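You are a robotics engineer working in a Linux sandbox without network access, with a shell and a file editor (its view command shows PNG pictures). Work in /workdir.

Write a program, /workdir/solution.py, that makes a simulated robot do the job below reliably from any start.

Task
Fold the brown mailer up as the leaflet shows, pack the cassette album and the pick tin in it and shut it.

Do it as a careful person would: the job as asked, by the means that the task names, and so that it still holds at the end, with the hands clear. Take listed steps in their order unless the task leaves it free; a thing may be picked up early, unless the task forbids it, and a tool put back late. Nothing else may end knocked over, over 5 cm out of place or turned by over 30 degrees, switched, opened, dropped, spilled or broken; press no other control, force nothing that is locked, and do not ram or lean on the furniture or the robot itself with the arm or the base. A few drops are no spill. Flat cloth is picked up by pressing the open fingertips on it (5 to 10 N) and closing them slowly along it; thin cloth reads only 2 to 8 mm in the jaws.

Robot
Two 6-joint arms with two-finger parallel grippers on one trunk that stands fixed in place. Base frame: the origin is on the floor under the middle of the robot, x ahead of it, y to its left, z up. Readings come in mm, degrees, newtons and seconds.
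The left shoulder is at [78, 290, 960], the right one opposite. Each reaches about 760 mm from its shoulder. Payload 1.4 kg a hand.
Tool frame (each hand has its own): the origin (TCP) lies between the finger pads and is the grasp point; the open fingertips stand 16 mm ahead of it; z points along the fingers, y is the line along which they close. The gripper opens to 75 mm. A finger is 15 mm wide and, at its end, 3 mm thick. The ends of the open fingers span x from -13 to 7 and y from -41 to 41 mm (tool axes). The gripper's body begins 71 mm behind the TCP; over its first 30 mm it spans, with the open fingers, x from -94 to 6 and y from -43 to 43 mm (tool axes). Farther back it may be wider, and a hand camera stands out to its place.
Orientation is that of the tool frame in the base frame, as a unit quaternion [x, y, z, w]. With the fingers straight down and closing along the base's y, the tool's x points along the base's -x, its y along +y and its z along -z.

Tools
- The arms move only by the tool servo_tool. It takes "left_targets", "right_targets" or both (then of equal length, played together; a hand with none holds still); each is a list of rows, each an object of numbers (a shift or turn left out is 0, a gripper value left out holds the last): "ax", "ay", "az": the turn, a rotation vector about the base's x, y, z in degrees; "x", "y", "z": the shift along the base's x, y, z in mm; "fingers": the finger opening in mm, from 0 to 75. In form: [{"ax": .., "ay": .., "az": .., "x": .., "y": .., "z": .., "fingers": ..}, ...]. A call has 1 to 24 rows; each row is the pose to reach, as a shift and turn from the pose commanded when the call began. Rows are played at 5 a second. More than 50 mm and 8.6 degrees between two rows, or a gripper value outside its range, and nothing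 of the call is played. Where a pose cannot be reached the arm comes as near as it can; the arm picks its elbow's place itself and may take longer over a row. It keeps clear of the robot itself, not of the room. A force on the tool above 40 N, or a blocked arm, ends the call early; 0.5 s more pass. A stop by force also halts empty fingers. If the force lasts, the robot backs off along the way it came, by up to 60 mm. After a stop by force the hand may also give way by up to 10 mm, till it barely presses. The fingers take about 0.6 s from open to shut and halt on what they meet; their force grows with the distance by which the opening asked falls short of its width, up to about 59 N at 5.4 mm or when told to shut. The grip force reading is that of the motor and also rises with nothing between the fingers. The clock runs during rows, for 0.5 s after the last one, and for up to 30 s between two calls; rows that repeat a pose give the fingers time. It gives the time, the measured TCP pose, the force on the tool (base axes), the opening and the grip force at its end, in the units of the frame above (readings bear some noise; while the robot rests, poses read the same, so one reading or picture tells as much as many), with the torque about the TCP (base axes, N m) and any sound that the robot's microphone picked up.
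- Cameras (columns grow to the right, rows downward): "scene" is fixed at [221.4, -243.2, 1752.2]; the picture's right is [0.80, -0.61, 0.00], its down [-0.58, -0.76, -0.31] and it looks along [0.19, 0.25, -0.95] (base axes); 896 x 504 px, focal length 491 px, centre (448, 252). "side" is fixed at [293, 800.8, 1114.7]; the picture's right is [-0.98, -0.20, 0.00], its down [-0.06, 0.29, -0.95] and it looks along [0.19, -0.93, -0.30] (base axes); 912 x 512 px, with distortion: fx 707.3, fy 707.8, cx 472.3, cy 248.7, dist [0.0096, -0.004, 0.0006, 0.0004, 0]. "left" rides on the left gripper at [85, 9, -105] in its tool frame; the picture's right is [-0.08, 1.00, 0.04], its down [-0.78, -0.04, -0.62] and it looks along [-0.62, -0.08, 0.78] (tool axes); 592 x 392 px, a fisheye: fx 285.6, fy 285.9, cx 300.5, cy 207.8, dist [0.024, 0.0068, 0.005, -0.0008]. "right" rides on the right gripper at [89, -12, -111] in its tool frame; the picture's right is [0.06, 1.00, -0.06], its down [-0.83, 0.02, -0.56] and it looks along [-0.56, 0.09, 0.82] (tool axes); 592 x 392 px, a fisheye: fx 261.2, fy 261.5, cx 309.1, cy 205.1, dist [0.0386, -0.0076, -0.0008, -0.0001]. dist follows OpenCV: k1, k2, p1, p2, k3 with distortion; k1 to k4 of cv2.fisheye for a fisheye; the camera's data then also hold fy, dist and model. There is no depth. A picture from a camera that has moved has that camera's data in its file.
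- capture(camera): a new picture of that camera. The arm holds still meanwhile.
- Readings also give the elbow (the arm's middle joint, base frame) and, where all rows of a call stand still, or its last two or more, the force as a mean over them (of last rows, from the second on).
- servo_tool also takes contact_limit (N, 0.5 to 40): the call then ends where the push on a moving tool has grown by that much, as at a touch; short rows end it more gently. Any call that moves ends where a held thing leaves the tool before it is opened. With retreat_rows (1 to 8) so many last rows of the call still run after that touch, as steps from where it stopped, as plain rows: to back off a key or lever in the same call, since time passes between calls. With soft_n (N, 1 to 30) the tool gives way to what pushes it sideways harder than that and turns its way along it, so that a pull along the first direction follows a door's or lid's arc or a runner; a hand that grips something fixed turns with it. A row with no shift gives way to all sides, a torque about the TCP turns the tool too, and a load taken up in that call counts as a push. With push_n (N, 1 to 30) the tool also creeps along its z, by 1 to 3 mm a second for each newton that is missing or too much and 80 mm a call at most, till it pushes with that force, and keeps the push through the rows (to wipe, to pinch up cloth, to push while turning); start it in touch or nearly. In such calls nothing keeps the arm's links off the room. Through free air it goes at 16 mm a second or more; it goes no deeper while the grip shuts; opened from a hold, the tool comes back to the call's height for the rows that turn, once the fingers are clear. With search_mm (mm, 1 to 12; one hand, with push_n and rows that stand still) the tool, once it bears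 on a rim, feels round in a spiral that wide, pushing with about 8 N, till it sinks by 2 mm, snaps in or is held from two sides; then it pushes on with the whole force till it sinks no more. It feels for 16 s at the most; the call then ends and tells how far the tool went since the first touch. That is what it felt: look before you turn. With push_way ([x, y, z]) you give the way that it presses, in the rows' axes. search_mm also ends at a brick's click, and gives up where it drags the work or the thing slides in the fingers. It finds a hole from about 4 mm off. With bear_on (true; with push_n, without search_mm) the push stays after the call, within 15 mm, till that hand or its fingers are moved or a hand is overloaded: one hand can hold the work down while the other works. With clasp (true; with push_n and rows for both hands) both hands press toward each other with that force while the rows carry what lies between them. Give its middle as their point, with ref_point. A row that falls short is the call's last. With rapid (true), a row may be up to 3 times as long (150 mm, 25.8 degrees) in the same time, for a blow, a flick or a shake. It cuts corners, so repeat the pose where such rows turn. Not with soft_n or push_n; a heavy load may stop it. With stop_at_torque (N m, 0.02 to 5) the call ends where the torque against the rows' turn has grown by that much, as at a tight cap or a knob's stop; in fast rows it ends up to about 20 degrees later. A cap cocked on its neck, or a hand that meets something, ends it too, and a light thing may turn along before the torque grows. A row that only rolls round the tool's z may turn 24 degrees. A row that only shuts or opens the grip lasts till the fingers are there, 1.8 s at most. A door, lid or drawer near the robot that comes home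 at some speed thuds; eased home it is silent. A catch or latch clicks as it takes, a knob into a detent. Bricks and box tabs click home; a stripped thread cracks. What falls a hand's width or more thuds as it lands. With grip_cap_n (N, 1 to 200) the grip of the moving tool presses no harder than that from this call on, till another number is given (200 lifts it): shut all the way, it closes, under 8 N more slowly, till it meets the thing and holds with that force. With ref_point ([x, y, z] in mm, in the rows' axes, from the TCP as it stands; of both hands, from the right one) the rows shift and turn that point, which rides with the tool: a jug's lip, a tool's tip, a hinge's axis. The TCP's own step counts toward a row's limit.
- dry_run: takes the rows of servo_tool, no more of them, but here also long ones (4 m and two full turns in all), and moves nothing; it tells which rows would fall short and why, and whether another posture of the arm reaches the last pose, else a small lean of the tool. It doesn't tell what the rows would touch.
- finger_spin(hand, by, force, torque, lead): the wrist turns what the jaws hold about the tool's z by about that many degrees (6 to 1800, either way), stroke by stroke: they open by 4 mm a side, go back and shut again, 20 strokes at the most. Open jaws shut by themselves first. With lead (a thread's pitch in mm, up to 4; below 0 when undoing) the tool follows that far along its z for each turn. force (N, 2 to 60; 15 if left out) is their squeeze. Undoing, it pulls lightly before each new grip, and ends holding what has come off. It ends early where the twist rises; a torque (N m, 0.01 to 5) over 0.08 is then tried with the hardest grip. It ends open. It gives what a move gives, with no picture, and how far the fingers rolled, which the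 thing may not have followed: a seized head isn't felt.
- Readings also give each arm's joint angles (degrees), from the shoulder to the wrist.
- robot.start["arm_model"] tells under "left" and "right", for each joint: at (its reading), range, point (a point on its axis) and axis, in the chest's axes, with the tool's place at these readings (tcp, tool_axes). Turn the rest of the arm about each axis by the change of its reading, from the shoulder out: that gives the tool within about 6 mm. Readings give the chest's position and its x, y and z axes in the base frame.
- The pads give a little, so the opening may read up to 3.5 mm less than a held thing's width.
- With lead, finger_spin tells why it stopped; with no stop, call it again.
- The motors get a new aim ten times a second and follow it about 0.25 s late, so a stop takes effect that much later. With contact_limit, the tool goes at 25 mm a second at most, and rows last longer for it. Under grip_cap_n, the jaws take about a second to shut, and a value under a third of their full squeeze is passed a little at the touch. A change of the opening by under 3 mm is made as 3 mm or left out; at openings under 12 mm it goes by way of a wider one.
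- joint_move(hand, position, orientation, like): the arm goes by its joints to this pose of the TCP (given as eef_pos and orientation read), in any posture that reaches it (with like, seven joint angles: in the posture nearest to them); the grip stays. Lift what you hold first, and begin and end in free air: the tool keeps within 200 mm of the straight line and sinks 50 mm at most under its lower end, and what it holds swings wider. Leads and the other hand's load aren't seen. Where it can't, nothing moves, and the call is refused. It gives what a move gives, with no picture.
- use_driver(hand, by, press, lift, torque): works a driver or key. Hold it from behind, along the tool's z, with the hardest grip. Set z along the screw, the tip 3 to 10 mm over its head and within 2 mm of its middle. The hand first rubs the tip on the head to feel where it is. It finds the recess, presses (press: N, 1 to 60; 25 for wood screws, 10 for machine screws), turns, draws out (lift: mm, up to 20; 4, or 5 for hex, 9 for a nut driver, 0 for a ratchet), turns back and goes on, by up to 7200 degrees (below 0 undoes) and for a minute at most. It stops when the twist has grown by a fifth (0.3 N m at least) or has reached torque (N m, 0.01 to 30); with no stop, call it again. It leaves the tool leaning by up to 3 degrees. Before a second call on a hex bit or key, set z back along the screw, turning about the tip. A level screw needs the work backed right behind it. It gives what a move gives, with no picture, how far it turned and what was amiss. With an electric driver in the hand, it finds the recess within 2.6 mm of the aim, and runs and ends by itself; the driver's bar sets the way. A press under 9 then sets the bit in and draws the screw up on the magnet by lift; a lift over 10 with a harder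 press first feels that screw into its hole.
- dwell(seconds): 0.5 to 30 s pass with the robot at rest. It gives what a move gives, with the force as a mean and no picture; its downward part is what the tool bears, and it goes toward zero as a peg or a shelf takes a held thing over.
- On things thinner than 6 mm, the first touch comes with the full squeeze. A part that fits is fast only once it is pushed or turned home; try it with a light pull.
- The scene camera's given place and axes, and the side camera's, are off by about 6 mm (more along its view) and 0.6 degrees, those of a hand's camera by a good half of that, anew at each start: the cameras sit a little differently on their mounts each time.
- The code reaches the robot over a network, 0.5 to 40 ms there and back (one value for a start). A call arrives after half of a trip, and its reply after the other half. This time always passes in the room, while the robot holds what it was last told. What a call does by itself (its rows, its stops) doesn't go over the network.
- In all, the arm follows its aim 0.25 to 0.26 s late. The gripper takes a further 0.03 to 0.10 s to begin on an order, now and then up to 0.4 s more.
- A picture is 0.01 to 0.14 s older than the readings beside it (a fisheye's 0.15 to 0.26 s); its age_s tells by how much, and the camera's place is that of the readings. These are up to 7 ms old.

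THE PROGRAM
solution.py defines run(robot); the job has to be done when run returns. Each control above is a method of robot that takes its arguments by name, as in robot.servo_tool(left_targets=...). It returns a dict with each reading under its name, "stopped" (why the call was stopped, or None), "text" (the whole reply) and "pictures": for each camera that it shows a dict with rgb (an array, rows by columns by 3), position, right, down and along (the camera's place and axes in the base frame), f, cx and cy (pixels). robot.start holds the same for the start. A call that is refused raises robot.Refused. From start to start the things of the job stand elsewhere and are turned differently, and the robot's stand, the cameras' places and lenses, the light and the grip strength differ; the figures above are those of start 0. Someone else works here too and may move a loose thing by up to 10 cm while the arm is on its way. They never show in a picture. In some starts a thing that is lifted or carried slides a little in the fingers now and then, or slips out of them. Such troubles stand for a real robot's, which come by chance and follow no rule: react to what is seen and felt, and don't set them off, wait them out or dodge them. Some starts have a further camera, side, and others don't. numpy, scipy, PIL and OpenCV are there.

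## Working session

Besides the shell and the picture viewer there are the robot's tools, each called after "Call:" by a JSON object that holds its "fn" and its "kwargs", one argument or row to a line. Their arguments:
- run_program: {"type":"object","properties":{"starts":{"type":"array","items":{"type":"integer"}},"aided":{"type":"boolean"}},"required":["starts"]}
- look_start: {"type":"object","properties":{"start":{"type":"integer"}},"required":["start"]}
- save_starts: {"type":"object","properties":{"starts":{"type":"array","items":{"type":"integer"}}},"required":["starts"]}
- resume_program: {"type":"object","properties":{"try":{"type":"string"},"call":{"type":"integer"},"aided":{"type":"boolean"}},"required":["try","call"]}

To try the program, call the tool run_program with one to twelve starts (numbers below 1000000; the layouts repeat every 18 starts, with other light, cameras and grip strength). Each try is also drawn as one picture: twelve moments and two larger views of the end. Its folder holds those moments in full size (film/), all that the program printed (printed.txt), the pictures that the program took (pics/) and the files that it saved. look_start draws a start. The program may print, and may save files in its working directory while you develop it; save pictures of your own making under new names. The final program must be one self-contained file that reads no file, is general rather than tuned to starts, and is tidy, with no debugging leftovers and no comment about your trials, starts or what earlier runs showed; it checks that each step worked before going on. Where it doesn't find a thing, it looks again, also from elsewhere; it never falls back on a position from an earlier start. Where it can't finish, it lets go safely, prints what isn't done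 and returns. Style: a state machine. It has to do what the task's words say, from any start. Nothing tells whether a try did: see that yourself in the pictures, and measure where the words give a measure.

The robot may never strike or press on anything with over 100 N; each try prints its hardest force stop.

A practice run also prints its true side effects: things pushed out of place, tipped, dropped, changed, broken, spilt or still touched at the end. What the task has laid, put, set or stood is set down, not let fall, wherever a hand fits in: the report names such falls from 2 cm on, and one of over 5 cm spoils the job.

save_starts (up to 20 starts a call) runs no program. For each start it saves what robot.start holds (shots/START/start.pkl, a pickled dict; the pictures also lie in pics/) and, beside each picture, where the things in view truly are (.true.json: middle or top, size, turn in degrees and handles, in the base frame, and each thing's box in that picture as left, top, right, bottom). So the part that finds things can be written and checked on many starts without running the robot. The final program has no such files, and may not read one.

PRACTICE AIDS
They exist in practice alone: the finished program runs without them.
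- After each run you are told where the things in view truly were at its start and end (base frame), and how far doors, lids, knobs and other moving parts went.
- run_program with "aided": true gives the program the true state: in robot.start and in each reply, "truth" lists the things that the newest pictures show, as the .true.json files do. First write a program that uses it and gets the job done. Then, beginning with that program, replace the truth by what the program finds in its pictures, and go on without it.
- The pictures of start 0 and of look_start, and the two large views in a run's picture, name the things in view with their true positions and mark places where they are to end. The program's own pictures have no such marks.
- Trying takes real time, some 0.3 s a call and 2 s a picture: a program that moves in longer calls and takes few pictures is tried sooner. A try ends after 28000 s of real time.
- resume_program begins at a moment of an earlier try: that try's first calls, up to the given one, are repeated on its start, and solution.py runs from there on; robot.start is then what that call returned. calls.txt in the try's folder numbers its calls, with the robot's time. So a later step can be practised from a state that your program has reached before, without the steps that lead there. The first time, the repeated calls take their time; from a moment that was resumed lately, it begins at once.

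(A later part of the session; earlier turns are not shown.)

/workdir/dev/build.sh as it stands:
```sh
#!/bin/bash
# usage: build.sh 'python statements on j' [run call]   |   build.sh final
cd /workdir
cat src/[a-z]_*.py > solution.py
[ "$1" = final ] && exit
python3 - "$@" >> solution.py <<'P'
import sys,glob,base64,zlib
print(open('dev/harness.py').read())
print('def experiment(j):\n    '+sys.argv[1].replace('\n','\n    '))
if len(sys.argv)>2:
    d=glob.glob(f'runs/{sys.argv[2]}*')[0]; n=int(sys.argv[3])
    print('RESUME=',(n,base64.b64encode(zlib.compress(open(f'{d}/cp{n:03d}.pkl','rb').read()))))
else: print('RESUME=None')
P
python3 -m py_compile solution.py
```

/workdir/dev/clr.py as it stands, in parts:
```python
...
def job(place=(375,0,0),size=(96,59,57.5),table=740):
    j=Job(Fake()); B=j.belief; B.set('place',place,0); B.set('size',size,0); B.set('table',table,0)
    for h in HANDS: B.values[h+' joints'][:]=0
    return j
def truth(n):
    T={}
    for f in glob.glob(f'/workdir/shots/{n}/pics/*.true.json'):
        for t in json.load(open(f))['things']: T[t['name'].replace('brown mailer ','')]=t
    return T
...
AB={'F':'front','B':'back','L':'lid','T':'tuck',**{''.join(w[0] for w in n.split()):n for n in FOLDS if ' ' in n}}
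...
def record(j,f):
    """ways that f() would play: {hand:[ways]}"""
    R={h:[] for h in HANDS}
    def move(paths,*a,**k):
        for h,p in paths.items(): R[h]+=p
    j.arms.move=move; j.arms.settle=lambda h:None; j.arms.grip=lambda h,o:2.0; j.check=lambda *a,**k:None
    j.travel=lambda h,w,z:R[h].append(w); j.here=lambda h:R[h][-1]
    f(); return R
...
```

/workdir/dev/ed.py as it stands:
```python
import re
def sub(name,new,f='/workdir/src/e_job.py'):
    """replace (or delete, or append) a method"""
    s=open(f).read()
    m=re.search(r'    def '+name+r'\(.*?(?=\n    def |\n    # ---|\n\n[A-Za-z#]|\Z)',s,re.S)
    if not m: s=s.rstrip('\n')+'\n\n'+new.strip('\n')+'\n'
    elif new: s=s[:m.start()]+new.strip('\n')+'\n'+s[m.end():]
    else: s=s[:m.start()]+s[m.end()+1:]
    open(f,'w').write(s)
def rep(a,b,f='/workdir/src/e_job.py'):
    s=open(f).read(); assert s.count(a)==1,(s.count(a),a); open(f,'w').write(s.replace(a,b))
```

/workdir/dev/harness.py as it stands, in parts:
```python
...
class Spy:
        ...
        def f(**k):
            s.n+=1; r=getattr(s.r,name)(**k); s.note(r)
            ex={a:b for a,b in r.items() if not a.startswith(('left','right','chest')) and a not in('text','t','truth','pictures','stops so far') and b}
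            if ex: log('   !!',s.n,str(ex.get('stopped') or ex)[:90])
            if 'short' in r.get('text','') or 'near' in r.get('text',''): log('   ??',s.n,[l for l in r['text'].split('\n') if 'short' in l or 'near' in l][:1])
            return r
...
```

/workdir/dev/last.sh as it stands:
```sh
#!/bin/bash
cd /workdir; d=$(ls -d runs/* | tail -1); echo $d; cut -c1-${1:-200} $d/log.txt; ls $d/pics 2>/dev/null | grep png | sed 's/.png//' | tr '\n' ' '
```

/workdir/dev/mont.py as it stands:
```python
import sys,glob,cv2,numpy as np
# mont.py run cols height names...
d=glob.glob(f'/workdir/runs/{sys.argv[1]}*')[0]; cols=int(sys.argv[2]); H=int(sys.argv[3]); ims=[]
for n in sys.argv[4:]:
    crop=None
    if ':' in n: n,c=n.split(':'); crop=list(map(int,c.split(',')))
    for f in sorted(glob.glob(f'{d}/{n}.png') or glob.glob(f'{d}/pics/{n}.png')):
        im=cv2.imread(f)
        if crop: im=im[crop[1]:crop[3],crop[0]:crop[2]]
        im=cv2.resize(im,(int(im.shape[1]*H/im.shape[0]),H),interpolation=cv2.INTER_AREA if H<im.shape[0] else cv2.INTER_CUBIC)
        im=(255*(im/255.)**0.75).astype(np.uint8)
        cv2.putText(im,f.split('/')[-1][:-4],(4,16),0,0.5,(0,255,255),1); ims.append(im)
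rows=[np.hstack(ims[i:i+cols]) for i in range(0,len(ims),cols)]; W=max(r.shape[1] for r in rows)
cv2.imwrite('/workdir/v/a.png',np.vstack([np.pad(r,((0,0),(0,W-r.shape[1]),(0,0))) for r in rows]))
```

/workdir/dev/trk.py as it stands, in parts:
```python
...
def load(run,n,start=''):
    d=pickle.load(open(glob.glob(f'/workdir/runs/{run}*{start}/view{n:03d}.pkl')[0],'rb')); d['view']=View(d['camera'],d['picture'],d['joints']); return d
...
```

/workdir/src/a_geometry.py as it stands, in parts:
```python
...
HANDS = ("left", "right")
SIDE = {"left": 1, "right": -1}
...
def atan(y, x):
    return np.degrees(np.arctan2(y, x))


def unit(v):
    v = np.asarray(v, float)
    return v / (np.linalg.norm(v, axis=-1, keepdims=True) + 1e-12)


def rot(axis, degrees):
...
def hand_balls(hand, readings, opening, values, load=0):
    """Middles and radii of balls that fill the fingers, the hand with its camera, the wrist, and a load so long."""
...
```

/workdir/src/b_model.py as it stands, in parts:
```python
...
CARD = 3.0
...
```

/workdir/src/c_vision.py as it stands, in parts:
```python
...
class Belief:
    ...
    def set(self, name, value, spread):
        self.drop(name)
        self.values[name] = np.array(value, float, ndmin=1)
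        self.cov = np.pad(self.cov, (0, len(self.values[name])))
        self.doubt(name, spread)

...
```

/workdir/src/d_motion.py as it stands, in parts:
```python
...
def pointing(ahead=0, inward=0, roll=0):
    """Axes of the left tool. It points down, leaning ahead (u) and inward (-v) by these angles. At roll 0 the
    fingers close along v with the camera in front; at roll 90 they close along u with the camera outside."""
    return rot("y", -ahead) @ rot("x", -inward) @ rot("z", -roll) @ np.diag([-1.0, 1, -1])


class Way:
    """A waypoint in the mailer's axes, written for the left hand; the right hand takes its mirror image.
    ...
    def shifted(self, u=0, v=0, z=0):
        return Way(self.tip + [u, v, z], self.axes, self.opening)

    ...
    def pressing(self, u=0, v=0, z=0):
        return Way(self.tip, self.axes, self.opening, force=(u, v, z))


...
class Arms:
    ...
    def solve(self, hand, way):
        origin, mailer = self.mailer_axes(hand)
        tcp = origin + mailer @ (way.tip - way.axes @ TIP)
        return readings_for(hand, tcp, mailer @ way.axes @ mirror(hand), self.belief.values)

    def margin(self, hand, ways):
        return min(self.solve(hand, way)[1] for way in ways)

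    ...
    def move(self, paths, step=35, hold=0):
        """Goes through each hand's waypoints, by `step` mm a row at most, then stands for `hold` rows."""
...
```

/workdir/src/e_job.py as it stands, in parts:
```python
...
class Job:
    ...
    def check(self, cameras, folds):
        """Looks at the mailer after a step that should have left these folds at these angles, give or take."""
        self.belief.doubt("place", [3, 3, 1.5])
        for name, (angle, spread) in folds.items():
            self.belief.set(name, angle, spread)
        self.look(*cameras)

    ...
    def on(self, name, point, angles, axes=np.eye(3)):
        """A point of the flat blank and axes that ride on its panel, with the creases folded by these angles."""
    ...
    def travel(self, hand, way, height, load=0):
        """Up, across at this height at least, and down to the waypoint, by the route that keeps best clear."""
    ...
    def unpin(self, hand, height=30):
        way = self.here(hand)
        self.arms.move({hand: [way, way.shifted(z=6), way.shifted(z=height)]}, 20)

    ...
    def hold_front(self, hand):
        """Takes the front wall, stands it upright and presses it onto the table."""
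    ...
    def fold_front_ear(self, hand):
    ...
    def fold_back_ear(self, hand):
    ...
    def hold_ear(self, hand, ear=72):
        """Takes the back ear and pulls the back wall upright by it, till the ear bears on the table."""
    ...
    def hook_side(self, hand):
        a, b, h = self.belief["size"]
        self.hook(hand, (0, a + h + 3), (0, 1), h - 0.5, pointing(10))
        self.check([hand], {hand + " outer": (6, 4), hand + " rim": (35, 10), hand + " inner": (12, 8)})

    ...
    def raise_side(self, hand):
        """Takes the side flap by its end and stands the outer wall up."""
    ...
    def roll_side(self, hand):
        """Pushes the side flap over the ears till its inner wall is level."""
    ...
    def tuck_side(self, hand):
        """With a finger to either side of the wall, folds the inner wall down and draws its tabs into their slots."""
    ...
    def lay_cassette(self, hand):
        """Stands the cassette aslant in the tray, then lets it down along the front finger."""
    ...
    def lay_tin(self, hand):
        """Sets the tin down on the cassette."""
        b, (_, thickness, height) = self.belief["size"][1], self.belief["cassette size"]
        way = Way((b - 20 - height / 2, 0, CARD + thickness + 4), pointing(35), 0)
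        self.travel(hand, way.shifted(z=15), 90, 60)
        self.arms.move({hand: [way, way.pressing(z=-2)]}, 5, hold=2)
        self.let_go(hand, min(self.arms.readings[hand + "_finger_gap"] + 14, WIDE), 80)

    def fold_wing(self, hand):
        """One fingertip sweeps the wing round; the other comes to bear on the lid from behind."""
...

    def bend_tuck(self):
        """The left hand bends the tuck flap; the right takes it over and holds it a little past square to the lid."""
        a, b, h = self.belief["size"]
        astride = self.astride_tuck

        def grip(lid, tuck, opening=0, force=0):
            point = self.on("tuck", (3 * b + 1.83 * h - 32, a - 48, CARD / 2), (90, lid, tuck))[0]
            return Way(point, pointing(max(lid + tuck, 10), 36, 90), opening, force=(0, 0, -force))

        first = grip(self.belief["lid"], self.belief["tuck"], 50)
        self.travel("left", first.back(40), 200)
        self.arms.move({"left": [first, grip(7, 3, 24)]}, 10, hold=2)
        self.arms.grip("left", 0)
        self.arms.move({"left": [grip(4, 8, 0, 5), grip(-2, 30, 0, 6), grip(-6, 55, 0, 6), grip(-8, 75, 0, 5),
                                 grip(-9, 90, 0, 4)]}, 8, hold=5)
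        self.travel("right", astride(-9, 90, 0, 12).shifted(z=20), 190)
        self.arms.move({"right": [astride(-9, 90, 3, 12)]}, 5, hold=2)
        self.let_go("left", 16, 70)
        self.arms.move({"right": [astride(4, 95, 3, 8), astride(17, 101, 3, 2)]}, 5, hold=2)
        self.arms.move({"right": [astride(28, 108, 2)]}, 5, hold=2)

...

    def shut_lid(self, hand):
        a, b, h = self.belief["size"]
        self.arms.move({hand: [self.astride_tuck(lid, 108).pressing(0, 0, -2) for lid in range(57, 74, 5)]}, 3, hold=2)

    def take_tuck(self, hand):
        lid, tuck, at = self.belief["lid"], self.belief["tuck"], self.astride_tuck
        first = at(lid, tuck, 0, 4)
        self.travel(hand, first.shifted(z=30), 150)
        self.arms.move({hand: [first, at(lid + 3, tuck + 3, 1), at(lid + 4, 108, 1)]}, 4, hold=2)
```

```bash
cd /workdir; dev/build.sh 'j.check([])
a,b,h=j.belief["size"]
at=lambda lid,o,l,c=0:Way(j.on("lid",(3*b+h-38,10,-c),(91,lid))[0],pointing(l,36,90),o,1)
j.arms.move({"left":[at(93,66,10).pressing(z=-8)]},3,hold=3); snap("right")
j.arms.move({"left":[at(96,66,10).pressing(z=-14)]},3,hold=3); snap("right")
j.arms.move({"left":[at(99,66,10).pressing(z=-20)]},3,hold=3); snap("right","side")
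j.arms.move({"left":[at(90,66,10),at(90,66,10,70)]},5,hold=10); snap("right","side")' 080 285
```

```text
(no output)
```

Call:
{"fn": "resume_program", "kwargs": {
  "try": "080_start0",
  "call": 285,
  "aided": true
}}

```text
start 0: the program ran to its end; ended at 631 s after 11 calls; force stops 0; side effects: none; picture: runs/081_start0/film.png
truly, at the start (base frame, mm): brown mailer middle [386.0, 23.0, 739.0], turned -93.0 degrees; cassette album middle [509.0, 304.0, 771.0], turned -88.0 degrees; brown mailer inside top [390.0, 23.0, 740.0], turned -93.0 degrees; pick tin middle [470.0, -324.0, 746.0], turned 140.0 degrees; brown mailer left front ear middle [308.0, 147.0, 739.0], turned to -0.0 degrees (shut 90.0, open 0.0); brown mailer left outer wall middle [393.0, 151.0, 739.0], turned to -0.0 degrees (shut 90.0, open 0.0); brown mailer left wall top middle [394.0, 183.0, 739.0], turned to 0.0 degrees (shut 90.0, open 0.0); brown mailer front wall middle [301.0, 27.0, 739.0], turned to 0.0 degrees (shut 90.0, open 0.0); brown mailer left inner wall middle [396.0, 215.0, 739.0], turned to 0.0 degrees (shut 90.0, open 0.0); brown mailer left back ear middle [477.0, 139.0, 739.0], turned to 0.0 degrees (shut 90.0, open 0.0); brown mailer back wall middle [472.0, 19.0, 739.0], turned to -0.0 degrees (shut 90.0, open 0.0); brown mailer right front ear middle [296.0, -93.0, 739.0], turned to -0.0 degrees (shut 90.0, open 0.0); brown mailer right outer wall middle [380.0, -104.0, 739.0], turned to -0.0 degrees (shut 90.0, open 0.0); brown mailer left lid wing middle [562.0, 123.0, 739.0], turned to 0.0 degrees (shut 90.0, open 0.0); brown mailer lid middle [556.0, 15.0, 739.0], turned to -0.0 degrees (shut 90.0, open 0.0); brown mailer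 right wall top middle [378.0, -137.0, 739.0], turned to 0.0 degrees (shut 90.0, open 0.0)
truly, at the end (base frame, mm): brown mailer middle [389.0, -31.0, 739.0], turned -81.0 degrees; brown mailer lid middle [389.0, -31.0, 795.0], turned to 91.3 degrees (shut 90.0, open 0.0); brown mailer front wall middle [332.0, -40.0, 768.0], turned to 89.4 degrees (shut 90.0, open 0.0); brown mailer tuck flap middle [338.0, -39.0, 767.0], turned to 95.4 degrees (shut 90.0, open 0.0); brown mailer left wall top middle [374.0, 63.0, 798.0], turned to 80.2 degrees (shut 90.0, open 0.0); brown mailer right wall top middle [403.0, -126.0, 798.0], turned to 80.4 degrees (shut 90.0, open 0.0); brown mailer right outer wall middle [403.0, -129.0, 768.0], turned to 89.6 degrees (shut 90.0, open 0.0); brown mailer left lid wing middle [376.0, 55.0, 773.0], turned to 89.0 degrees (shut 90.0, open 0.0); brown mailer left inner wall middle [375.0, 59.0, 770.0], turned to 99.0 degrees (shut 90.0, open 0.0); brown mailer right inner wall middle [402.0, -122.0, 770.0], turned to 98.8 degrees (shut 90.0, open 0.0); brown mailer right lid wing middle [402.0, -118.0, 773.0], turned to 89.0 degrees (shut 90.0, open 0.0); brown mailer left outer wall middle [374.0, 66.0, 768.0], turned to 89.6 degrees (shut 90.0, open 0.0); brown mailer back wall middle [444.0, -23.0, 768.0], turned to 91.3 degrees (shut 90.0, open 0.0)
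truly, parts that move: brown mailer left front ear turns from 90 (shut) to 0 (open) degrees: -0 at the start, -0 to -0 on the way, -0 at the end; brown mailer left outer wall turns from 90 (shut) to 0 (open) degrees: -0 at the start, -0 to 89.6 on the way, 89.6 at the end; brown mailer left wall top turns from 90 (shut) to 0 (open) degrees: 0 at the start, 0 to 80.2 on the way, 80.2 at the end; brown mailer front wall turns from 90 (shut) to 0 (open) degrees: 0 at the start, 0 to 90.9 on the way, 89.4 at the end; brown mailer left inner wall turns from 90 (shut) to 0 (open) degrees: 0 at the start, 0 to 99.1 on the way, 99 at the end; brown mailer left back ear turns from 90 (shut) to 0 (open) degrees: 0 at the start, 0 to 0 on the way, 0 at the end; brown mailer back wall turns from 90 (shut) to 0 (open) degrees: -0 at the start, -0 to 91.3 on the way, 91.3 at the end; brown mailer right front ear turns from 90 (shut) to 0 (open) degrees: -0 at the start, -0 to 89.5 on the way, 89.5 at the end
```

```bash
cd /workdir && dev/last.sh
```

```text
runs/081_start0
285 AID (0.0 0.0 0.0) 0 bm=[389,-32,739]-81/0 ca=[410,-36,749]-82/90 pt=[401,-37,766]-172/0 lfe=90 low=90 lwt=80 F=89 liw=99 lbe=90 B=91 rfe=90 row=90 llw=89 L=91 rwt=80 riw=99 rbe=90 rlw=89 T=96
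286 experiment l(-47 9 51) g67 e(7 -1 1) F(0 0 3)  bm=[390,-32,739]-81/0 T=95
287 snap ('right',) 
288 experiment l(-47 10 48) g66 e(6 0 2) F(-5 6 19)  L=92
289 snap ('right',) 
290 experiment l(-47 14 42) g66 e(5 4 0) F(-8 7 28)  T=96
292 snap ('right', 'side') 
294 experiment l(-53 7 127) g66 e(1 -3 3) F(0 0 -1)  bm=[389,-31,739]-81/0 L=91 T=95
296 snap ('right', 'side') 
END bm=[389,-31,739]-81/0 ca=[410,-36,749]-82/90 pt=[401,-37,766]-172/0 lfe=90 low=90 lwt=80 F=89 liw=99 lbe=90 B=91 rfe=90 row=90 llw=89 L=91 rwt=80 riw=99 rbe=90 rlw=89 T=95
351_right 353_right 355_right 357_right 358_side 361_right 362_side 
```

```bash
cd /workdir; python3 dev/mont.py 081 2 360 362_side:400,200,640,400 361_right; tail -12 runs/081_start0/calls.txt | cut -c1-200
```

```text
285 618.1 s capture
286 619.9 s servo_tool
287 619.9 s capture
288 621.7 s servo_tool
289 621.7 s capture
290 623.5 s servo_tool
291 623.5 s capture
292 623.5 s capture
293 628.9 s servo_tool
294 630.6 s servo_tool
295 630.7 s capture
296 630.7 s capture
```

View /workdir/v/a.png

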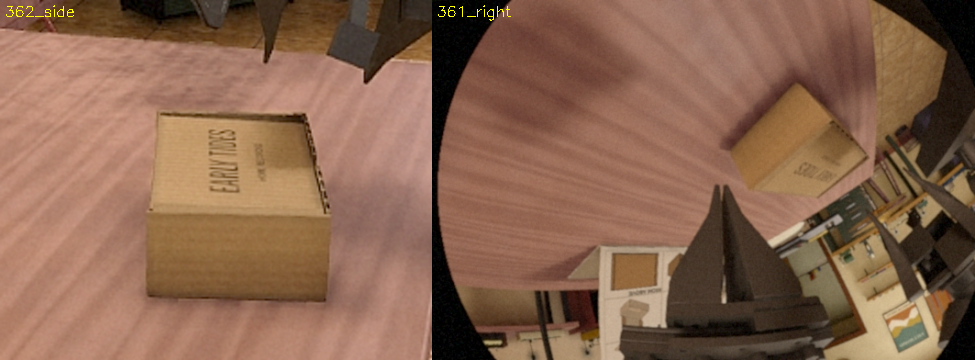

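```bash
cd /workdir && dev/build.sh 'j.check([])
a,b,h=j.belief["size"]
at=lambda lid,o,l,c=0:Way(j.on("lid",(3*b+h-38,10,-c),(91,lid))[0],pointing(l,36,90),o,1)
def show():
    snap("right"); log({k:j.robot.T[k]["now"] for k in "FBLT"})
show()
j.arms.move({"left":[at(90,66,10),at(90,66,10,70)]},5,hold=10); show()
at=lambda lid,c=0:Way(j.on("lid",(3*b+h-22,0,-c),(91,lid))[0],pointing(10,20,90))
for f in (6,10,14,20,28):
    if j.robot.T["L"]["now"]>85: break
    j.arms.move({"left":[at(60,10),at(70),at(80),at(91).pressing(z=-f)]},4,hold=3); show()
    j.arms.move({"left":[at(90),at(60,10)]},6,hold=10); show()
j.robot.dwell(seconds=30); show()' 081 287
```

```text
(no output)
```

Call:
{"fn": "resume_program", "kwargs": {
  "try": "081_start0",
  "call": 287,
  "aided": true
}}

```text
start 0: the program ran to its end; ended at 657 s after 6 calls; force stops 0; side effects: none; picture: runs/082_start0/film.png
truly, at the start (base frame, mm): brown mailer middle [386.0, 23.0, 739.0], turned -93.0 degrees; cassette album middle [509.0, 304.0, 771.0], turned -88.0 degrees; brown mailer inside top [390.0, 23.0, 740.0], turned -93.0 degrees; pick tin middle [470.0, -324.0, 746.0], turned 140.0 degrees; brown mailer left front ear middle [308.0, 147.0, 739.0], turned to -0.0 degrees (shut 90.0, open 0.0); brown mailer left outer wall middle [393.0, 151.0, 739.0], turned to -0.0 degrees (shut 90.0, open 0.0); brown mailer left wall top middle [394.0, 183.0, 739.0], turned to 0.0 degrees (shut 90.0, open 0.0); brown mailer front wall middle [301.0, 27.0, 739.0], turned to 0.0 degrees (shut 90.0, open 0.0); brown mailer left inner wall middle [396.0, 215.0, 739.0], turned to 0.0 degrees (shut 90.0, open 0.0); brown mailer left back ear middle [477.0, 139.0, 739.0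], turned to 0.0 degrees (shut 90.0, open 0.0); brown mailer back wall middle [472.0, 19.0, 739.0], turned to -0.0 degrees (shut 90.0, open 0.0); brown mailer right front ear middle [296.0, -93.0, 739.0], turned to -0.0 degrees (shut 90.0, open 0.0); brown mailer right outer wall middle [380.0, -104.0, 739.0], turned to -0.0 degrees (shut 90.0, open 0.0); brown mailer left lid wing middle [562.0, 123.0, 739.0], turned to 0.0 degrees (shut 90.0, open 0.0); brown mailer lid middle [556.0, 15.0, 739.0], turned to -0.0 degrees (shut 90.0, open 0.0); brown mailer right wall top middle [378.0, -137.0, 739.0], turned to 0.0 degrees (shut 90.0, open 0.0)
truly, at the end (base frame, mm): brown mailer lid middle [390.0, -32.0, 795.0], turned to 91.2 degrees (shut 90.0, open 0.0); brown mailer front wall middle [333.0, -40.0, 768.0], turned to 89.4 degrees (shut 90.0, open 0.0); brown mailer tuck flap middle [339.0, -39.0, 767.0], turned to 95.4 degrees (shut 90.0, open 0.0); brown mailer right wall top middle [404.0, -126.0, 798.0], turned to 80.4 degrees (shut 90.0, open 0.0); brown mailer left wall top middle [375.0, 62.0, 798.0], turned to 80.2 degrees (shut 90.0, open 0.0); brown mailer right outer wall middle [404.0, -129.0, 768.0], turned to 89.6 degrees (shut 90.0, open 0.0); brown mailer left lid wing middle [377.0, 55.0, 773.0], turned to 89.0 degrees (shut 90.0, open 0.0); brown mailer right inner wall middle [403.0, -122.0, 770.0], turned to 98.8 degrees (shut 90.0, open 0.0); brown mailer left inner wall middle [376.0, 59.0, 770.0], turned to 99.0 degrees (shut 90.0, open 0.0); brown mailer right lid wing middle [403.0, -118.0, 773.0], turned to 89.0 degrees (shut 90.0, open 0.0); brown mailer left outer wall middle [375.0, 66.0, 768.0], turned to 89.6 degrees (shut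 90.0, open 0.0); brown mailer back wall middle [445.0, -24.0, 768.0], turned to 91.3 degrees (shut 90.0, open 0.0)
truly, parts that move: brown mailer left front ear turns from 90 (shut) to 0 (open) degrees: -0 at the start, -0 to -0 on the way, -0 at the end; brown mailer left outer wall turns from 90 (shut) to 0 (open) degrees: -0 at the start, -0 to 89.6 on the way, 89.6 at the end; brown mailer left wall top turns from 90 (shut) to 0 (open) degrees: 0 at the start, 0 to 80.2 on the way, 80.2 at the end; brown mailer front wall turns from 90 (shut) to 0 (open) degrees: 0 at the start, 0 to 89.4 on the way, 89.4 at the end; brown mailer left inner wall turns from 90 (shut) to 0 (open) degrees: 0 at the start, 0 to 99 on the way, 99 at the end; brown mailer left back ear turns from 90 (shut) to 0 (open) degrees: 0 at the start, 0 to 0 on the way, 0 at the end; brown mailer back wall turns from 90 (shut) to 0 (open) degrees: -0 at the start, -0 to 91.3 on the way, 91.3 at the end; brown mailer right front ear turns from 90 (shut) to 0 (open) degrees: -0 at the start, -0 to -0 on the way, -0 at the end
```

```bash
cd /workdir && dev/last.sh | grep -v snap
```

```text
runs/082_start0
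287 AID (-1.0 0.0 0.0) 0 bm=[390,-32,739]-81/0 ca=[410,-36,749]-82/90 pt=[401,-37,766]-172/0 lfe=90 low=90 lwt=80 F=89 liw=99 lbe=90 B=91 rfe=90 row=90 llw=89 L=91 rwt=80 riw=99 rbe=90 rlw=89 T=95
{'F': 89.4, 'B': 91.3, 'L': 91.3, 'T': 95.4}
290 experiment l(-53 7 128) g66 e(1 -3 4) F(0 0 -1)  
{'F': 89.4, 'B': 91.3, 'L': 91.2, 'T': 95.4}
{'F': 89.4, 'B': 91.3, 'L': 91.2, 'T': 95.4}
END bm=[390,-32,739]-81/0 ca=[410,-36,749]-82/90 pt=[401,-37,766]-172/0 lfe=90 low=90 lwt=80 F=89 liw=99 lbe=90 B=91 rfe=90 row=90 llw=89 L=91 rwt=80 riw=99 rbe=90 rlw=89 T=95
354_right 355_right 358_right 361_right 
```

```bash
cd /workdir; python3 - <<'E'
import pickle
for r,ns in (('080',(283,284,285,286,288)),('081',(286,287,288,290,292,294))):
  for n in ns:
    T=pickle.load(open(f'runs/{r}_start0/cp{n}.pkl','rb'))[3]; print(r,n,{k:T[k]['now'] for k in ('F','B','L','T','llw','rlw')},T['T']['pivot'],T['L']['pivot'],T['F']['pivot'],T['B']['pivot'])
E
tail -7 runs/080_start0/calls.txt
```

```text
080 283 {'F': 90.6, 'B': 91.3, 'L': 72.0, 'T': 103.1, 'llw': 88.5, 'rlw': 88.5} [348.0, -46.0, 829.0] [452.0, -31.0, 797.0] [342.0, -47.0, 739.0] [454.0, -31.0, 739.0]
080 284 {'F': 89.3, 'B': 91.3, 'L': 91.3, 'T': 95.9, 'llw': 89.0, 'rlw': 89.0} [335.0, -40.0, 792.0] [443.0, -24.0, 797.0] [333.0, -41.0, 739.0] [445.0, -24.0, 739.0]
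080 285 {'F': 89.3, 'B': 91.3, 'L': 91.3, 'T': 95.9, 'llw': 89.0, 'rlw': 89.0} [335.0, -40.0, 792.0] [443.0, -24.0, 797.0] [333.0, -41.0, 739.0] [445.0, -24.0, 739.0]
080 286 {'F': 89.3, 'B': 91.2, 'L': 63.8, 'T': 103.8, 'llw': 88.3, 'rlw': 88.3} [346.0, -40.0, 844.0] [444.0, -25.0, 797.0] [333.0, -42.0, 739.0] [445.0, -25.0, 739.0]
080 288 {'F': 89.3, 'B': 91.2, 'L': 63.8, 'T': 103.8, 'llw': 88.3, 'rlw': 88.3} [346.0, -40.0, 844.0] [444.0, -25.0, 797.0] [333.0, -42.0, 739.0] [445.0, -25.0, 739.0]
081 286 {'F': 89.4, 'B': 91.3, 'L': 91.3, 'T': 95.4, 'llw': 89.0, 'rlw': 89.0} [336.0, -40.0, 792.0] [444.0, -24.0, 797.0] [334.0, -40.0, 739.0] [446.0, -24.0, 739.0]
081 287 {'F': 89.4, 'B': 91.3, 'L': 91.3, 'T': 95.4, 'llw': 89.0, 'rlw': 89.0} [336.0, -40.0, 792.0] [444.0, -24.0, 797.0] [334.0, -40.0, 739.0] [446.0, -24.0, 739.0]
081 288 {'F': 89.4, 'B': 91.1, 'L': 91.5, 'T': 95.3, 'llw': 89.0, 'rlw': 89.0} [336.0, -40.0, 792.0] [444.0, -24.0, 797.0] [334.0, -40.0, 739.0] [446.0, -24.0, 739.0]
081 290 {'F': 89.4, 'B': 91.1, 'L': 91.5, 'T': 95.5, 'llw': 89.0, 'rlw': 89.0} [336.0, -40.0, 792.0] [444.0, -24.0, 797.0] [334.0, -40.0, 739.0] [446.0, -24.0, 739.0]
081 292 {'F': 89.4, 'B': 91.1, 'L': 91.5, 'T': 95.5, 'llw': 89.0, 'rlw': 89.0} [336.0, -40.0, 792.0] [444.0, -24.0, 797.0] [334.0, -40.0, 739.0] [446.0, -24.0, 739.0]
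081 294 {'F': 89.4, 'B': 91.3, 'L': 91.3, 'T': 95.4, 'llw': 89.0, 'rlw': 89.0} [335.0, -40.0, 792.0] [443.0, -23.0, 797.0] [333.0, -40.0, 739.0] [444.0, -23.0, 739.0]
282 615.1 s servo_tool
283 615.2 s capture
284 618.1 s servo_tool
285 618.1 s capture
286 622.7 s servo_tool
287 622.7 s capture
288 622.8 s capture
```

```bash
cd /workdir; cat > /tmp/e.py <<'E'
import sys; sys.path.insert(0,'/workdir/dev')
from ed import *
sub('bend_tuck','''
    def bend_tuck(self, hand):
        """Takes the tuck flap from above and breaks its crease."""
        a, b, h = self.belief["size"]

        def grip(lid, tuck, opening=0):
            point = self.on("tuck", (3 * b + 1.83 * h - 32, a - 48, CARD / 2), (90, lid, tuck))[0]
            return Way(point, pointing(max(lid + tuck, 10), 36, 90), opening)

        first = grip(self.belief["lid"], self.belief["tuck"], 50)
        self.travel(hand, first.back(40), 200)
        self.arms.move({hand: [first, grip(7, 3, 24)]}, 10, hold=2)
        self.arms.grip(hand, 0)
        self.arms.move({hand: [grip(4, 30), grip(-3, 55), grip(-9, 75), grip(-15, 99)]}, 8, hold=5)
        self.arms.move({hand: [grip(-8, 75), grip(0, 55), grip(0, 52, 40), grip(0, 52, 40).back(50)]}, 12, hold=5)
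        self.check([hand], {"tuck": (50, 10), "lid": (0, 8)})
''')
sub('astride_tuck','')
sub('take_tuck','')
sub('shut_lid','''
    def shut_lid(self, hand):
        """Squeezes the tuck flap toward the lid between two fingertips, and lowers both till the flap is in the tray."""
        a, b, h = self.belief["size"]
        crease, start = 3 * b + h - 6, self.belief["lid"]

        def astride(lid, tuck, reach=35, force=0, room=0):
            front = self.on("tuck", (crease + reach, 0, 0), (91, lid, tuck))[0]
            back = self.on("lid", (crease - 35, 0, 0), (91, lid))[0]
            axes = pointing(max(lid + tuck / 2 - 90, 38 - tuck / 2, -8), 36, 90)
            return Way(front, axes, (back - front) @ axes[:, 1] + room, -1, force * unit([b, 0, h] - front))

        def on_lid(lid, lean, opening):
            return Way(self.on("lid", (crease - 35, 0, 0), (91, lid))[0], pointing(lean, 36, 90), opening, 1, (0, 0, -3))

        tuck = self.belief["tuck"]
        first = astride(start, tuck, 42, 0, 10)
        self.travel(hand, first.shifted(10, 0, 14), 150)
        self.arms.move({hand: [first, astride(start + 8, tuck + 15, 41, 1, 8), astride(start + 10, 100, 38, 4, 3),
                               astride(start + 12, 120, 36, 4), astride(start + 14, 135, 35, 3)]}, 5, hold=2)
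        self.arms.move({hand: [astride(lid, 135).pressing(z=-3) for lid in np.linspace(start + 14, 70, 7)]}, 6, hold=2)
        self.arms.move({hand: [on_lid(72, 36, 40), on_lid(76, 22, 58)]}, 4, hold=2)
        self.arms.move({hand: [on_lid(84, 10, 66), on_lid(91, 5, 66), on_lid(91, 5, 66).pressing(z=-18)]}, 4, hold=16)
        self.unpin(hand, 70)
        self.check(HANDS, {"lid": (90, 10), "tuck": (90, 5)})
''')
E
python3 /tmp/e.py; dev/build.sh 'j.check([])
j.shut_lid("left"); snap("side")' 076 253
```

```text
(no output)
```

Call:
{"fn": "resume_program", "kwargs": {
  "try": "076_start0",
  "call": 253,
  "aided": true
}}

```text
start 0: the program ran to its end; ended at 585 s after 9 calls; force stops 0; side effects: none; picture: runs/083_start0/film.png
truly, at the start (base frame, mm): brown mailer middle [386.0, 23.0, 739.0], turned -93.0 degrees; cassette album middle [509.0, 304.0, 771.0], turned -88.0 degrees; brown mailer inside top [390.0, 23.0, 740.0], turned -93.0 degrees; pick tin middle [470.0, -324.0, 746.0], turned 140.0 degrees; brown mailer left front ear middle [308.0, 147.0, 739.0], turned to -0.0 degrees (shut 90.0, open 0.0); brown mailer left outer wall middle [393.0, 151.0, 739.0], turned to -0.0 degrees (shut 90.0, open 0.0); brown mailer left wall top middle [394.0, 183.0, 739.0], turned to 0.0 degrees (shut 90.0, open 0.0); brown mailer front wall middle [301.0, 27.0, 739.0], turned to 0.0 degrees (shut 90.0, open 0.0); brown mailer left inner wall middle [396.0, 215.0, 739.0], turned to 0.0 degrees (shut 90.0, open 0.0); brown mailer left back ear middle [477.0, 139.0, 739.0], turned to 0.0 degrees (shut 90.0, open 0.0); brown mailer back wall middle [472.0, 19.0, 739.0], turned to -0.0 degrees (shut 90.0, open 0.0); brown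 mailer right front ear middle [296.0, -93.0, 739.0], turned to -0.0 degrees (shut 90.0, open 0.0); brown mailer right outer wall middle [380.0, -104.0, 739.0], turned to -0.0 degrees (shut 90.0, open 0.0); brown mailer left lid wing middle [562.0, 123.0, 739.0], turned to 0.0 degrees (shut 90.0, open 0.0); brown mailer lid middle [556.0, 15.0, 739.0], turned to -0.0 degrees (shut 90.0, open 0.0); brown mailer right wall top middle [378.0, -137.0, 739.0], turned to 0.0 degrees (shut 90.0, open 0.0)
truly, at the end (base frame, mm): brown mailer lid middle [411.0, -29.0, 795.0], turned to 91.2 degrees (shut 90.0, open 0.0); brown mailer front wall middle [354.0, -36.0, 768.0], turned to 89.2 degrees (shut 90.0, open 0.0); brown mailer tuck flap middle [357.0, -35.0, 767.0], turned to 88.4 degrees (shut 90.0, open 0.0); brown mailer left wall top middle [400.0, 65.0, 798.0], turned to 80.1 degrees (shut 90.0, open 0.0); brown mailer right wall top middle [421.0, -124.0, 798.0], turned to 80.4 degrees (shut 90.0, open 0.0); brown mailer left lid wing middle [402.0, 57.0, 774.0], turned to 89.0 degrees (shut 90.0, open 0.0); brown mailer left front ear middle [369.0, 62.0, 767.0], turned to 89.5 degrees (shut 90.0, open 0.0); brown mailer right outer wall middle [421.0, -127.0, 768.0], turned to 89.6 degrees (shut 90.0, open 0.0); brown mailer right lid wing middle [420.0, -116.0, 774.0], turned to 89.0 degrees (shut 90.0, open 0.0); brown mailer left inner wall middle [401.0, 61.0, 770.0], turned to 99.1 degrees (shut 90.0, open 0.0); brown mailer back wall middle [466.0, -23.0, 768.0], turned to 91.2 degrees (shut 90.0, open 0.0); brown mailer right inner wall middle [421.0, -120.0, 770.0], turned to 98.8 degrees (shut 90.0, open 0.0); brown mailer left outer wall middle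 [400.0, 68.0, 768.0], turned to 89.6 degrees (shut 90.0, open 0.0)
truly, parts that move: brown mailer left front ear turns from 90 (shut) to 0 (open) degrees: -0 at the start, -39.4 to 155.7 on the way, 89.5 at the end; brown mailer left outer wall turns from 90 (shut) to 0 (open) degrees: -0 at the start, -0 to 90.4 on the way, 89.6 at the end; brown mailer left wall top turns from 90 (shut) to 0 (open) degrees: 0 at the start, 0 to 99.4 on the way, 80.1 at the end; brown mailer front wall turns from 90 (shut) to 0 (open) degrees: 0 at the start, 0 to 149.7 on the way, 89.2 at the end; brown mailer left inner wall turns from 90 (shut) to 0 (open) degrees: 0 at the start, 0 to 109.9 on the way, 99.1 at the end; brown mailer left back ear turns from 90 (shut) to 0 (open) degrees: 0 at the start, -4.6 to 153.9 on the way, 89.5 at the end; brown mailer back wall turns from 90 (shut) to 0 (open) degrees: -0 at the start, -0 to 142.5 on the way, 91.2 at the end; brown mailer right front ear turns from 90 (shut) to 0 (open) degrees: -0 at the start, -39.4 to 154.3 on the way, 89.5 at the end
```

```bash
cd /workdir && dev/last.sh
```

```text
runs/083_start0
253 AID (0.2 0.4 -0.8) 0 bm=[413,-32,739]-84/0 ca=[429,-32,749]-83/90 pt=[412,-32,766]-174/0 lfe=90 low=90 lwt=80 F=90 liw=99 lbe=90 B=89 rfe=90 row=90 llw=86 L=-1 rwt=80 riw=99 rbe=90 rlw=85 T=50
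254 travel l(49 3 215) g27 e(1 3 1) F(1 0 0)  
255 shut_lid l(29 -3 135) g30 e(4 -3 1) F(0 1 6)  B=91 L=11 T=136
256 shut_lid l(-26 -2 69) g30 e(-4 -2 -5) F(0 -1 3)  bm=[410,-31,739]-84/0 ca=[426,-31,749]-83/90 pt=[410,-31,766]-174/0 llw=88 L=73 rlw=88 T=137
257 shut_lid l(-34 -5 71) g58 e(8 -5 4) F(1 0 3)  bm=[415,-32,739]-84/0 ca=[430,-32,749]-83/90 pt=[414,-33,766]-173/0 L=70 T=103
258 shut_lid l(-42 0 52) g66 e(8 0 -4) F(-1 1 14)  bm=[410,-29,739]-84/0 ca=[426,-29,749]-83/90 pt=[410,-30,766]-173/0 F=89 llw=89 L=91 rlw=89 T=88
259 unpin l(-39 -5 122) g66 e(3 -4 1) F(0 0 -1)  bm=[411,-30,739]-84/0 ca=[426,-30,749]-83/90
261 AID (0.2 0.4 -0.0) [30, 56] 
262 snap ('side',) 
END bm=[411,-30,739]-84/0 ca=[426,-30,749]-83/90 pt=[410,-30,766]-173/0 lfe=90 low=90 lwt=80 F=89 liw=99 lbe=90 B=91 rfe=90 row=90 llw=89 L=91 rwt=80 riw=99 rbe=90 rlw=89 T=88
299_right 307_left 308_right 309_side 
```

```bash
cd /workdir; cat > dev/feas.py <<'E'
import sys; sys.path.insert(0,'/workdir/dev')
from clr import *
def steps(size):
    j=job(size=size); B=j.belief
    for n,v in(('cassette',(110,17,70)),('tin',(60,40,16))): B.set(n,(500,300,0),0); B.set(n+' size',v,0)
    out={}
    def rec(name,f,**ang):
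        for k,v in ang.items(): B.set(AB[k],v,0)
        R={h:[] for h in HANDS}
        def move(paths,*a,**k):
            for h,p in paths.items(): R[h]+=p
        j.arms.move=move; j.arms.settle=lambda h:None; j.arms.grip=lambda *a:2.0; j.check=lambda *a,**k:None
        j.travel=lambda h,w,*z:R[h].append(w); j.here=lambda h:R[h][-1]; j.arms.tip=lambda h:(R[h][-1].tip,R[h][-1].axes)
        f(); out[name]=R
    rec('back',j.fold_back,B=30); rec('raiseF',j.raise_front,B=80); rec('foldF',j.fold_front,F=50,B=65)
    for h in HANDS:
        c=h[0]
        rec(c+'hold',lambda:j.hold_front(h),F=86); rec(c+'be',lambda:j.fold_back_ear(h)); rec(c+'fe',lambda:j.fold_front_ear(h))
        rec(c+'hook',lambda:j.hook_side(h)); rec(c+'raise',lambda:j.raise_side(h),**{c+'wt':25})
        rec(c+'roll',lambda:j.roll_side(h),**{c+'ow':48,c+'wt':20}); rec(c+'tuck',lambda:j.tuck_side(h)); rec(c+'wing',lambda:j.fold_wing(h))
    rec('ear',lambda:j.hold_ear('left'),lbe=87); rec('ca',lambda:j.lay_cassette('left')); rec('tin',lambda:j.lay_tin('right'))
    rec('bend',lambda:j.bend_tuck('left')); rec('shut',lambda:j.shut_lid('left'),T=50)
    return j,out
if __name__=='__main__':
  j,S=steps((96,59,57.5))
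  for yaw in (-15,0,15):
    for y in (-100,0,100):
      print(yaw,y,end=': ')
      for x in (370,390,410,450):
        j.belief.values['place'][:]=(x,y,yaw)
        m={n:min(j.arms.margin(h,w) for h,w in R.items() if w) for n,R in S.items()}
        print(x,' '.join(f'{n}{v:.0f}' for n,v in m.items() if v<3),end=' | ')
      print()
E
python3 dev/feas.py; python3 - <<'E'
import sys; sys.path.insert(0,'/workdir/dev')
from clr import *
for n in range(18):
    T=truth(n); m=T['brown mailer']; p=np.array(m['centre'][:2]); yaw=m['yaw']+90; R=rot('z',yaw)[:2,:2]
    print(n,p,yaw,[ (k[:3],((np.array(T[k]['centre'][:2])-p)@R).round().tolist(),round((T[k]['yaw']-yaw+90)%180-90)) for k in T if k in('cassette album','pick tin')],[k for k in T if 'wall' not in k and 'ear' not in k and 'wing' not in k and k not in('cassette album','pick tin','lid','tuck flap','inside','brown mailer')])
E
```

```text
-15 -100: 370 back-10 raiseF-9 foldF3 lbe-3 rraise-7 | 390 back-1 raiseF1 lbe-23 shut-6 | 410 raiseF-8 lbe-42 shut-22 | 450 raiseF-39 lbe-81 lwing-18 ear-10 bend-21 shut-54 | 
-15 0: 370 back-10 raiseF-9 foldF3 rraise-7 bend0 | 390 back-1 raiseF1 lbe-11 | 410 lbe-31 | 450 lbe-71 lwing-21 shut-11 | 
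-15 100: 370 back-10 raiseF-9 foldF3 lbe1 lwing-12 rbe2 rfe-10 rraise-7 bend-6 | 390 back-3 raiseF-0 lbe-17 lwing-11 rfe-6 rraise3 bend-2 | 410 back1 lbe-37 lwing-26 rfe-3 rraise-2 bend2 | 450 raiseF-0 lbe-76 lwing-39 rfe2 rraise-16 shut-0 | 
0 -100: 370 back-6 raiseF-9 foldF1 | 390 back3 raiseF1 | 410 back-4 | 450 back-26 raiseF-21 lraise-4 rbe-5 shut-20 | 
0 0: 370 back-6 raiseF-9 foldF1 bend-2 | 390 raiseF1 bend1 | 410  | 450  | 
0 100: 370 back-6 raiseF-9 foldF1 bend-13 | 390 raiseF1 bend-9 | 410 bend-5 | 450 raiseF-25 lbe-5 rraise-4 bend2 | 
15 -100: 370 back-27 raiseF-4 lbe2 lfe-10 lraise-7 rbe1 rwing-12 | 390 back-47 lfe-6 lraise3 rbe-17 rwing-11 ca-2 | 410 back-67 lfe-3 lraise-2 rbe-37 rwing-26 ca-10 | 450 back-106 raiseF-3 lfe2 lraise-16 rbe-76 rwing-39 ca-27 | 
15 0: 370 back-14 raiseF-4 lraise-7 bend-0 | 390 back-31 rbe-11 bend2 | 410 back-51 rbe-31 | 450 back-91 raiseF1 rbe-71 rwing-21 | 
15 100: 370 back-7 raiseF-4 foldF1 lraise-7 rbe-3 bend-16 | 390 back-27 raiseF-4 rbe-23 bend-12 | 410 back-48 raiseF-19 rbe-42 bend-8 | 450 back-89 raiseF-50 rbe-81 rwing-18 bend-1 | 
0 [386.  23.] -3.0 [('cas', [108.0, 287.0], -85), ('pic', [102.0, -342.0], -37)] []
1 [ 449. -113.] 0.0 [('cas', [122.0, 319.0], -89), ('pic', [164.0, -337.0], 38)] ['hi-hat stand top cymbal']
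2 [336.  31.] 7.0 [('cas', [138.0, 287.0], -84), ('pic', [111.0, -317.0], -87)] []
3 [350.   1.] 4.0 [('cas', [82.0, 312.0], 84), ('pic', [90.0, -327.0], -55)] []
4 [359. -17.] -17.0 [('cas', [33.0, 324.0], -85), ('pic', [260.0, -323.0], -14)] []
5 [297. -27.] -13.0 [('cas', [61.0, 310.0], -72), ('pic', [157.0, -415.0], -35)] []
6 [357.  89.] -3.0 [('cas', [135.0, 308.0], -83), ('pic', [105.0, -356.0], -24)] []
7 [359. -78.] 10.0 [('cas', [115.0, 296.0], 81), ('pic', [42.0, -372.0], -81)] []
8 [403.  60.] -12.0 [('cas', [8.0, 308.0], -53), ('pic', [239.0, -263.0], -86)] []
9 [417. -45.] 1.0 [('cas', [40.0, 316.0], -83), ('pic', [85.0, -341.0], -34)] []
10 [448. 128.] -1.0 [('cas', [36.0, 307.0], -73), ('pic', [152.0, -364.0], 86)] []
11 [304.   9.] 27.0 [('cas', [214.0, 250.0], 62), ('pic', [-7.0, -355.0], 29)] []
12 [365. -18.] 27.0 [('cas', [186.0, 248.0], 35), ('pic', [-48.0, -366.0], -49)] []
13 [437.  77.] 1.0 [('cas', [62.0, 299.0], -80), ('pic', [77.0, -338.0], 11)] []
14 [300. -60.] 4.0 [('cas', [105.0, 298.0], 73), ('pic', [18.0, -366.0], 63)] []
15 [395.  54.] 4.0 [('cas', [77.0, 289.0], -81), ('pic', [105.0, -410.0], 14)] ['snare drum first tension screw']
16 [332. -42.] -4.0 [('cas', [92.0, 304.0], -86), ('pic', [25.0, -402.0], 79)] []
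17 [ 342. -113.] 1.0 [('cas', [99.0, 301.0], -87), ('pic', [41.0, -374.0], 73)] ['snare drum first tension screw', 'snare drum second tension screw']
```

```bash
cd /workdir && python3 - <<'E'
import sys; sys.path.insert(0,'/workdir/dev')
from feas import *
j,S=steps((103,64,62)); j.belief.values['place'][:]=(405,0,0)
for h,z in(('left',80),('right',22)):
    rows={}
    for n,R in S.items():
        for w in R[h]:
            P,r=hand_balls(h,j.arms.solve(h,w)[0],w.opening,j.belief.values); P=(P-[405,0,740])*[1,SIDE[h],1]
            for p,q in zip(P,r):
                if p[2]-q<z:
                    q=np.sqrt(q*q-max(p[2]-z,0)**2)
                    for u in range(-150,201,25):
                        if abs(u-p[0])<q+12: rows[u]=max(rows.get(u,(0,'')),(round(p[1]+q),n))
    print(h,sorted(rows.items()))
for n in range(18):
    T=truth(n); m=T['brown mailer']; place=(*m['centre'][:2],m['yaw']+90)
    j=job(place,(m['size'][0]/2,m['size'][1]/2,57.5),m['foot_top_z'][0]); o=[]
    j.drag=lambda *a:None; j.arms.tip=lambda h:(np.zeros(3),np.eye(3))
    for f in(j.hook_wing,j.lift_lid):
        R=record(j,f); o+=[round(j.arms.margin(h,R[h])) for h in HANDS]+[min(gap(j,R['left'][2],w) for w in R['right'])]
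    w=R['right'][1]; j.belief.values['place'][:]=(max(405,place[0]-5),0,0)
    print(n,place,o,'lean',round(atan(w.axes[0,2],-w.axes[0,0])),len(R['right']),round(j.arms.margin('right',R['right'][-2:])))
E
```

```text
left [(-150, (308, 'lraise')), (-125, (308, 'lraise')), (-100, (308, 'lraise')), (-75, (225, 'lhold')), (-50, (338, 'lraise')), (-25, (338, 'lraise')), (0, (343, 'lraise')), (25, (343, 'lraise')), (50, (343, 'lraise')), (75, (264, 'lbe')), (100, (264, 'lbe')), (125, (264, 'lbe')), (150, (264, 'lbe')), (175, (252, 'lbe')), (200, (249, 'lbe'))]
right [(-25, (264, 'rraise')), (0, (264, 'rraise')), (25, (252, 'rhook')), (50, (44, 'foldF')), (75, (158, 'rbe')), (100, (167, 'rbe')), (125, (260, 'back')), (150, (260, 'back')), (175, (269, 'back')), (200, (269, 'back'))]
0 (386.0, 23.0, -3.0) [18, 48, 27, 53, 9, 108] lean 0 25 39
1 (449.0, -113.0, 0.0) [-5, 29, 16, 34, 5, 116] lean 20 19 45
2 (336.0, 31.0, 7.0) [30, 43, 17, 42, 9, 110] lean 0 25 39
3 (350.0, 1.0, 4.0) [5, 37, 18, 49, 10, 112] lean 0 25 39
4 (359.0, -17.0, -17.0) [14, 39, 39, 46, 6, 108] lean -8 27 40
5 (297.0, -27.0, -13.0) [6, 46, 25, 24, 5, 114] lean -8 23 40
6 (357.0, 89.0, -3.0) [13, 45, 29, 51, 3, 94] lean -4 29 40
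7 (359.0, -78.0, 10.0) [11, 21, 8, 53, 7, 120] lean 12 21 41
8 (403.0, 60.0, -12.0) [5, 43, 41, 42, 12, 103] lean -8 29 40
9 (417.0, -45.0, 1.0) [9, 30, 21, 48, 8, 118] lean 12 21 41
10 (448.0, 128.0, -1.0) [4, 29, 39, 42, 8, 112] lean 16 21 42
11 (304.0, 9.0, 27.0) [45, 14, -6, 15, 9, 117] lean 16 19 43
12 (365.0, -18.0, 27.0) [28, 21, -5, 46, 10, 125] lean 28 15 30
13 (437.0, 77.0, 1.0) [16, 33, 35, 48, 5, 117] lean 16 21 42
14 (300.0, -60.0, 4.0) [10, 37, 13, 24, 7, 110] lean -8 29 40
15 (395.0, 54.0, 4.0) [16, 37, 23, 57, 6, 111] lean 8 23 40
16 (332.0, -42.0, -4.0) [7, 36, 19, 41, 11, 110] lean -8 27 40
17 (342.0, -113.0, 1.0) [5, 31, 8, 45, 6, 105] lean 0 27 40
```

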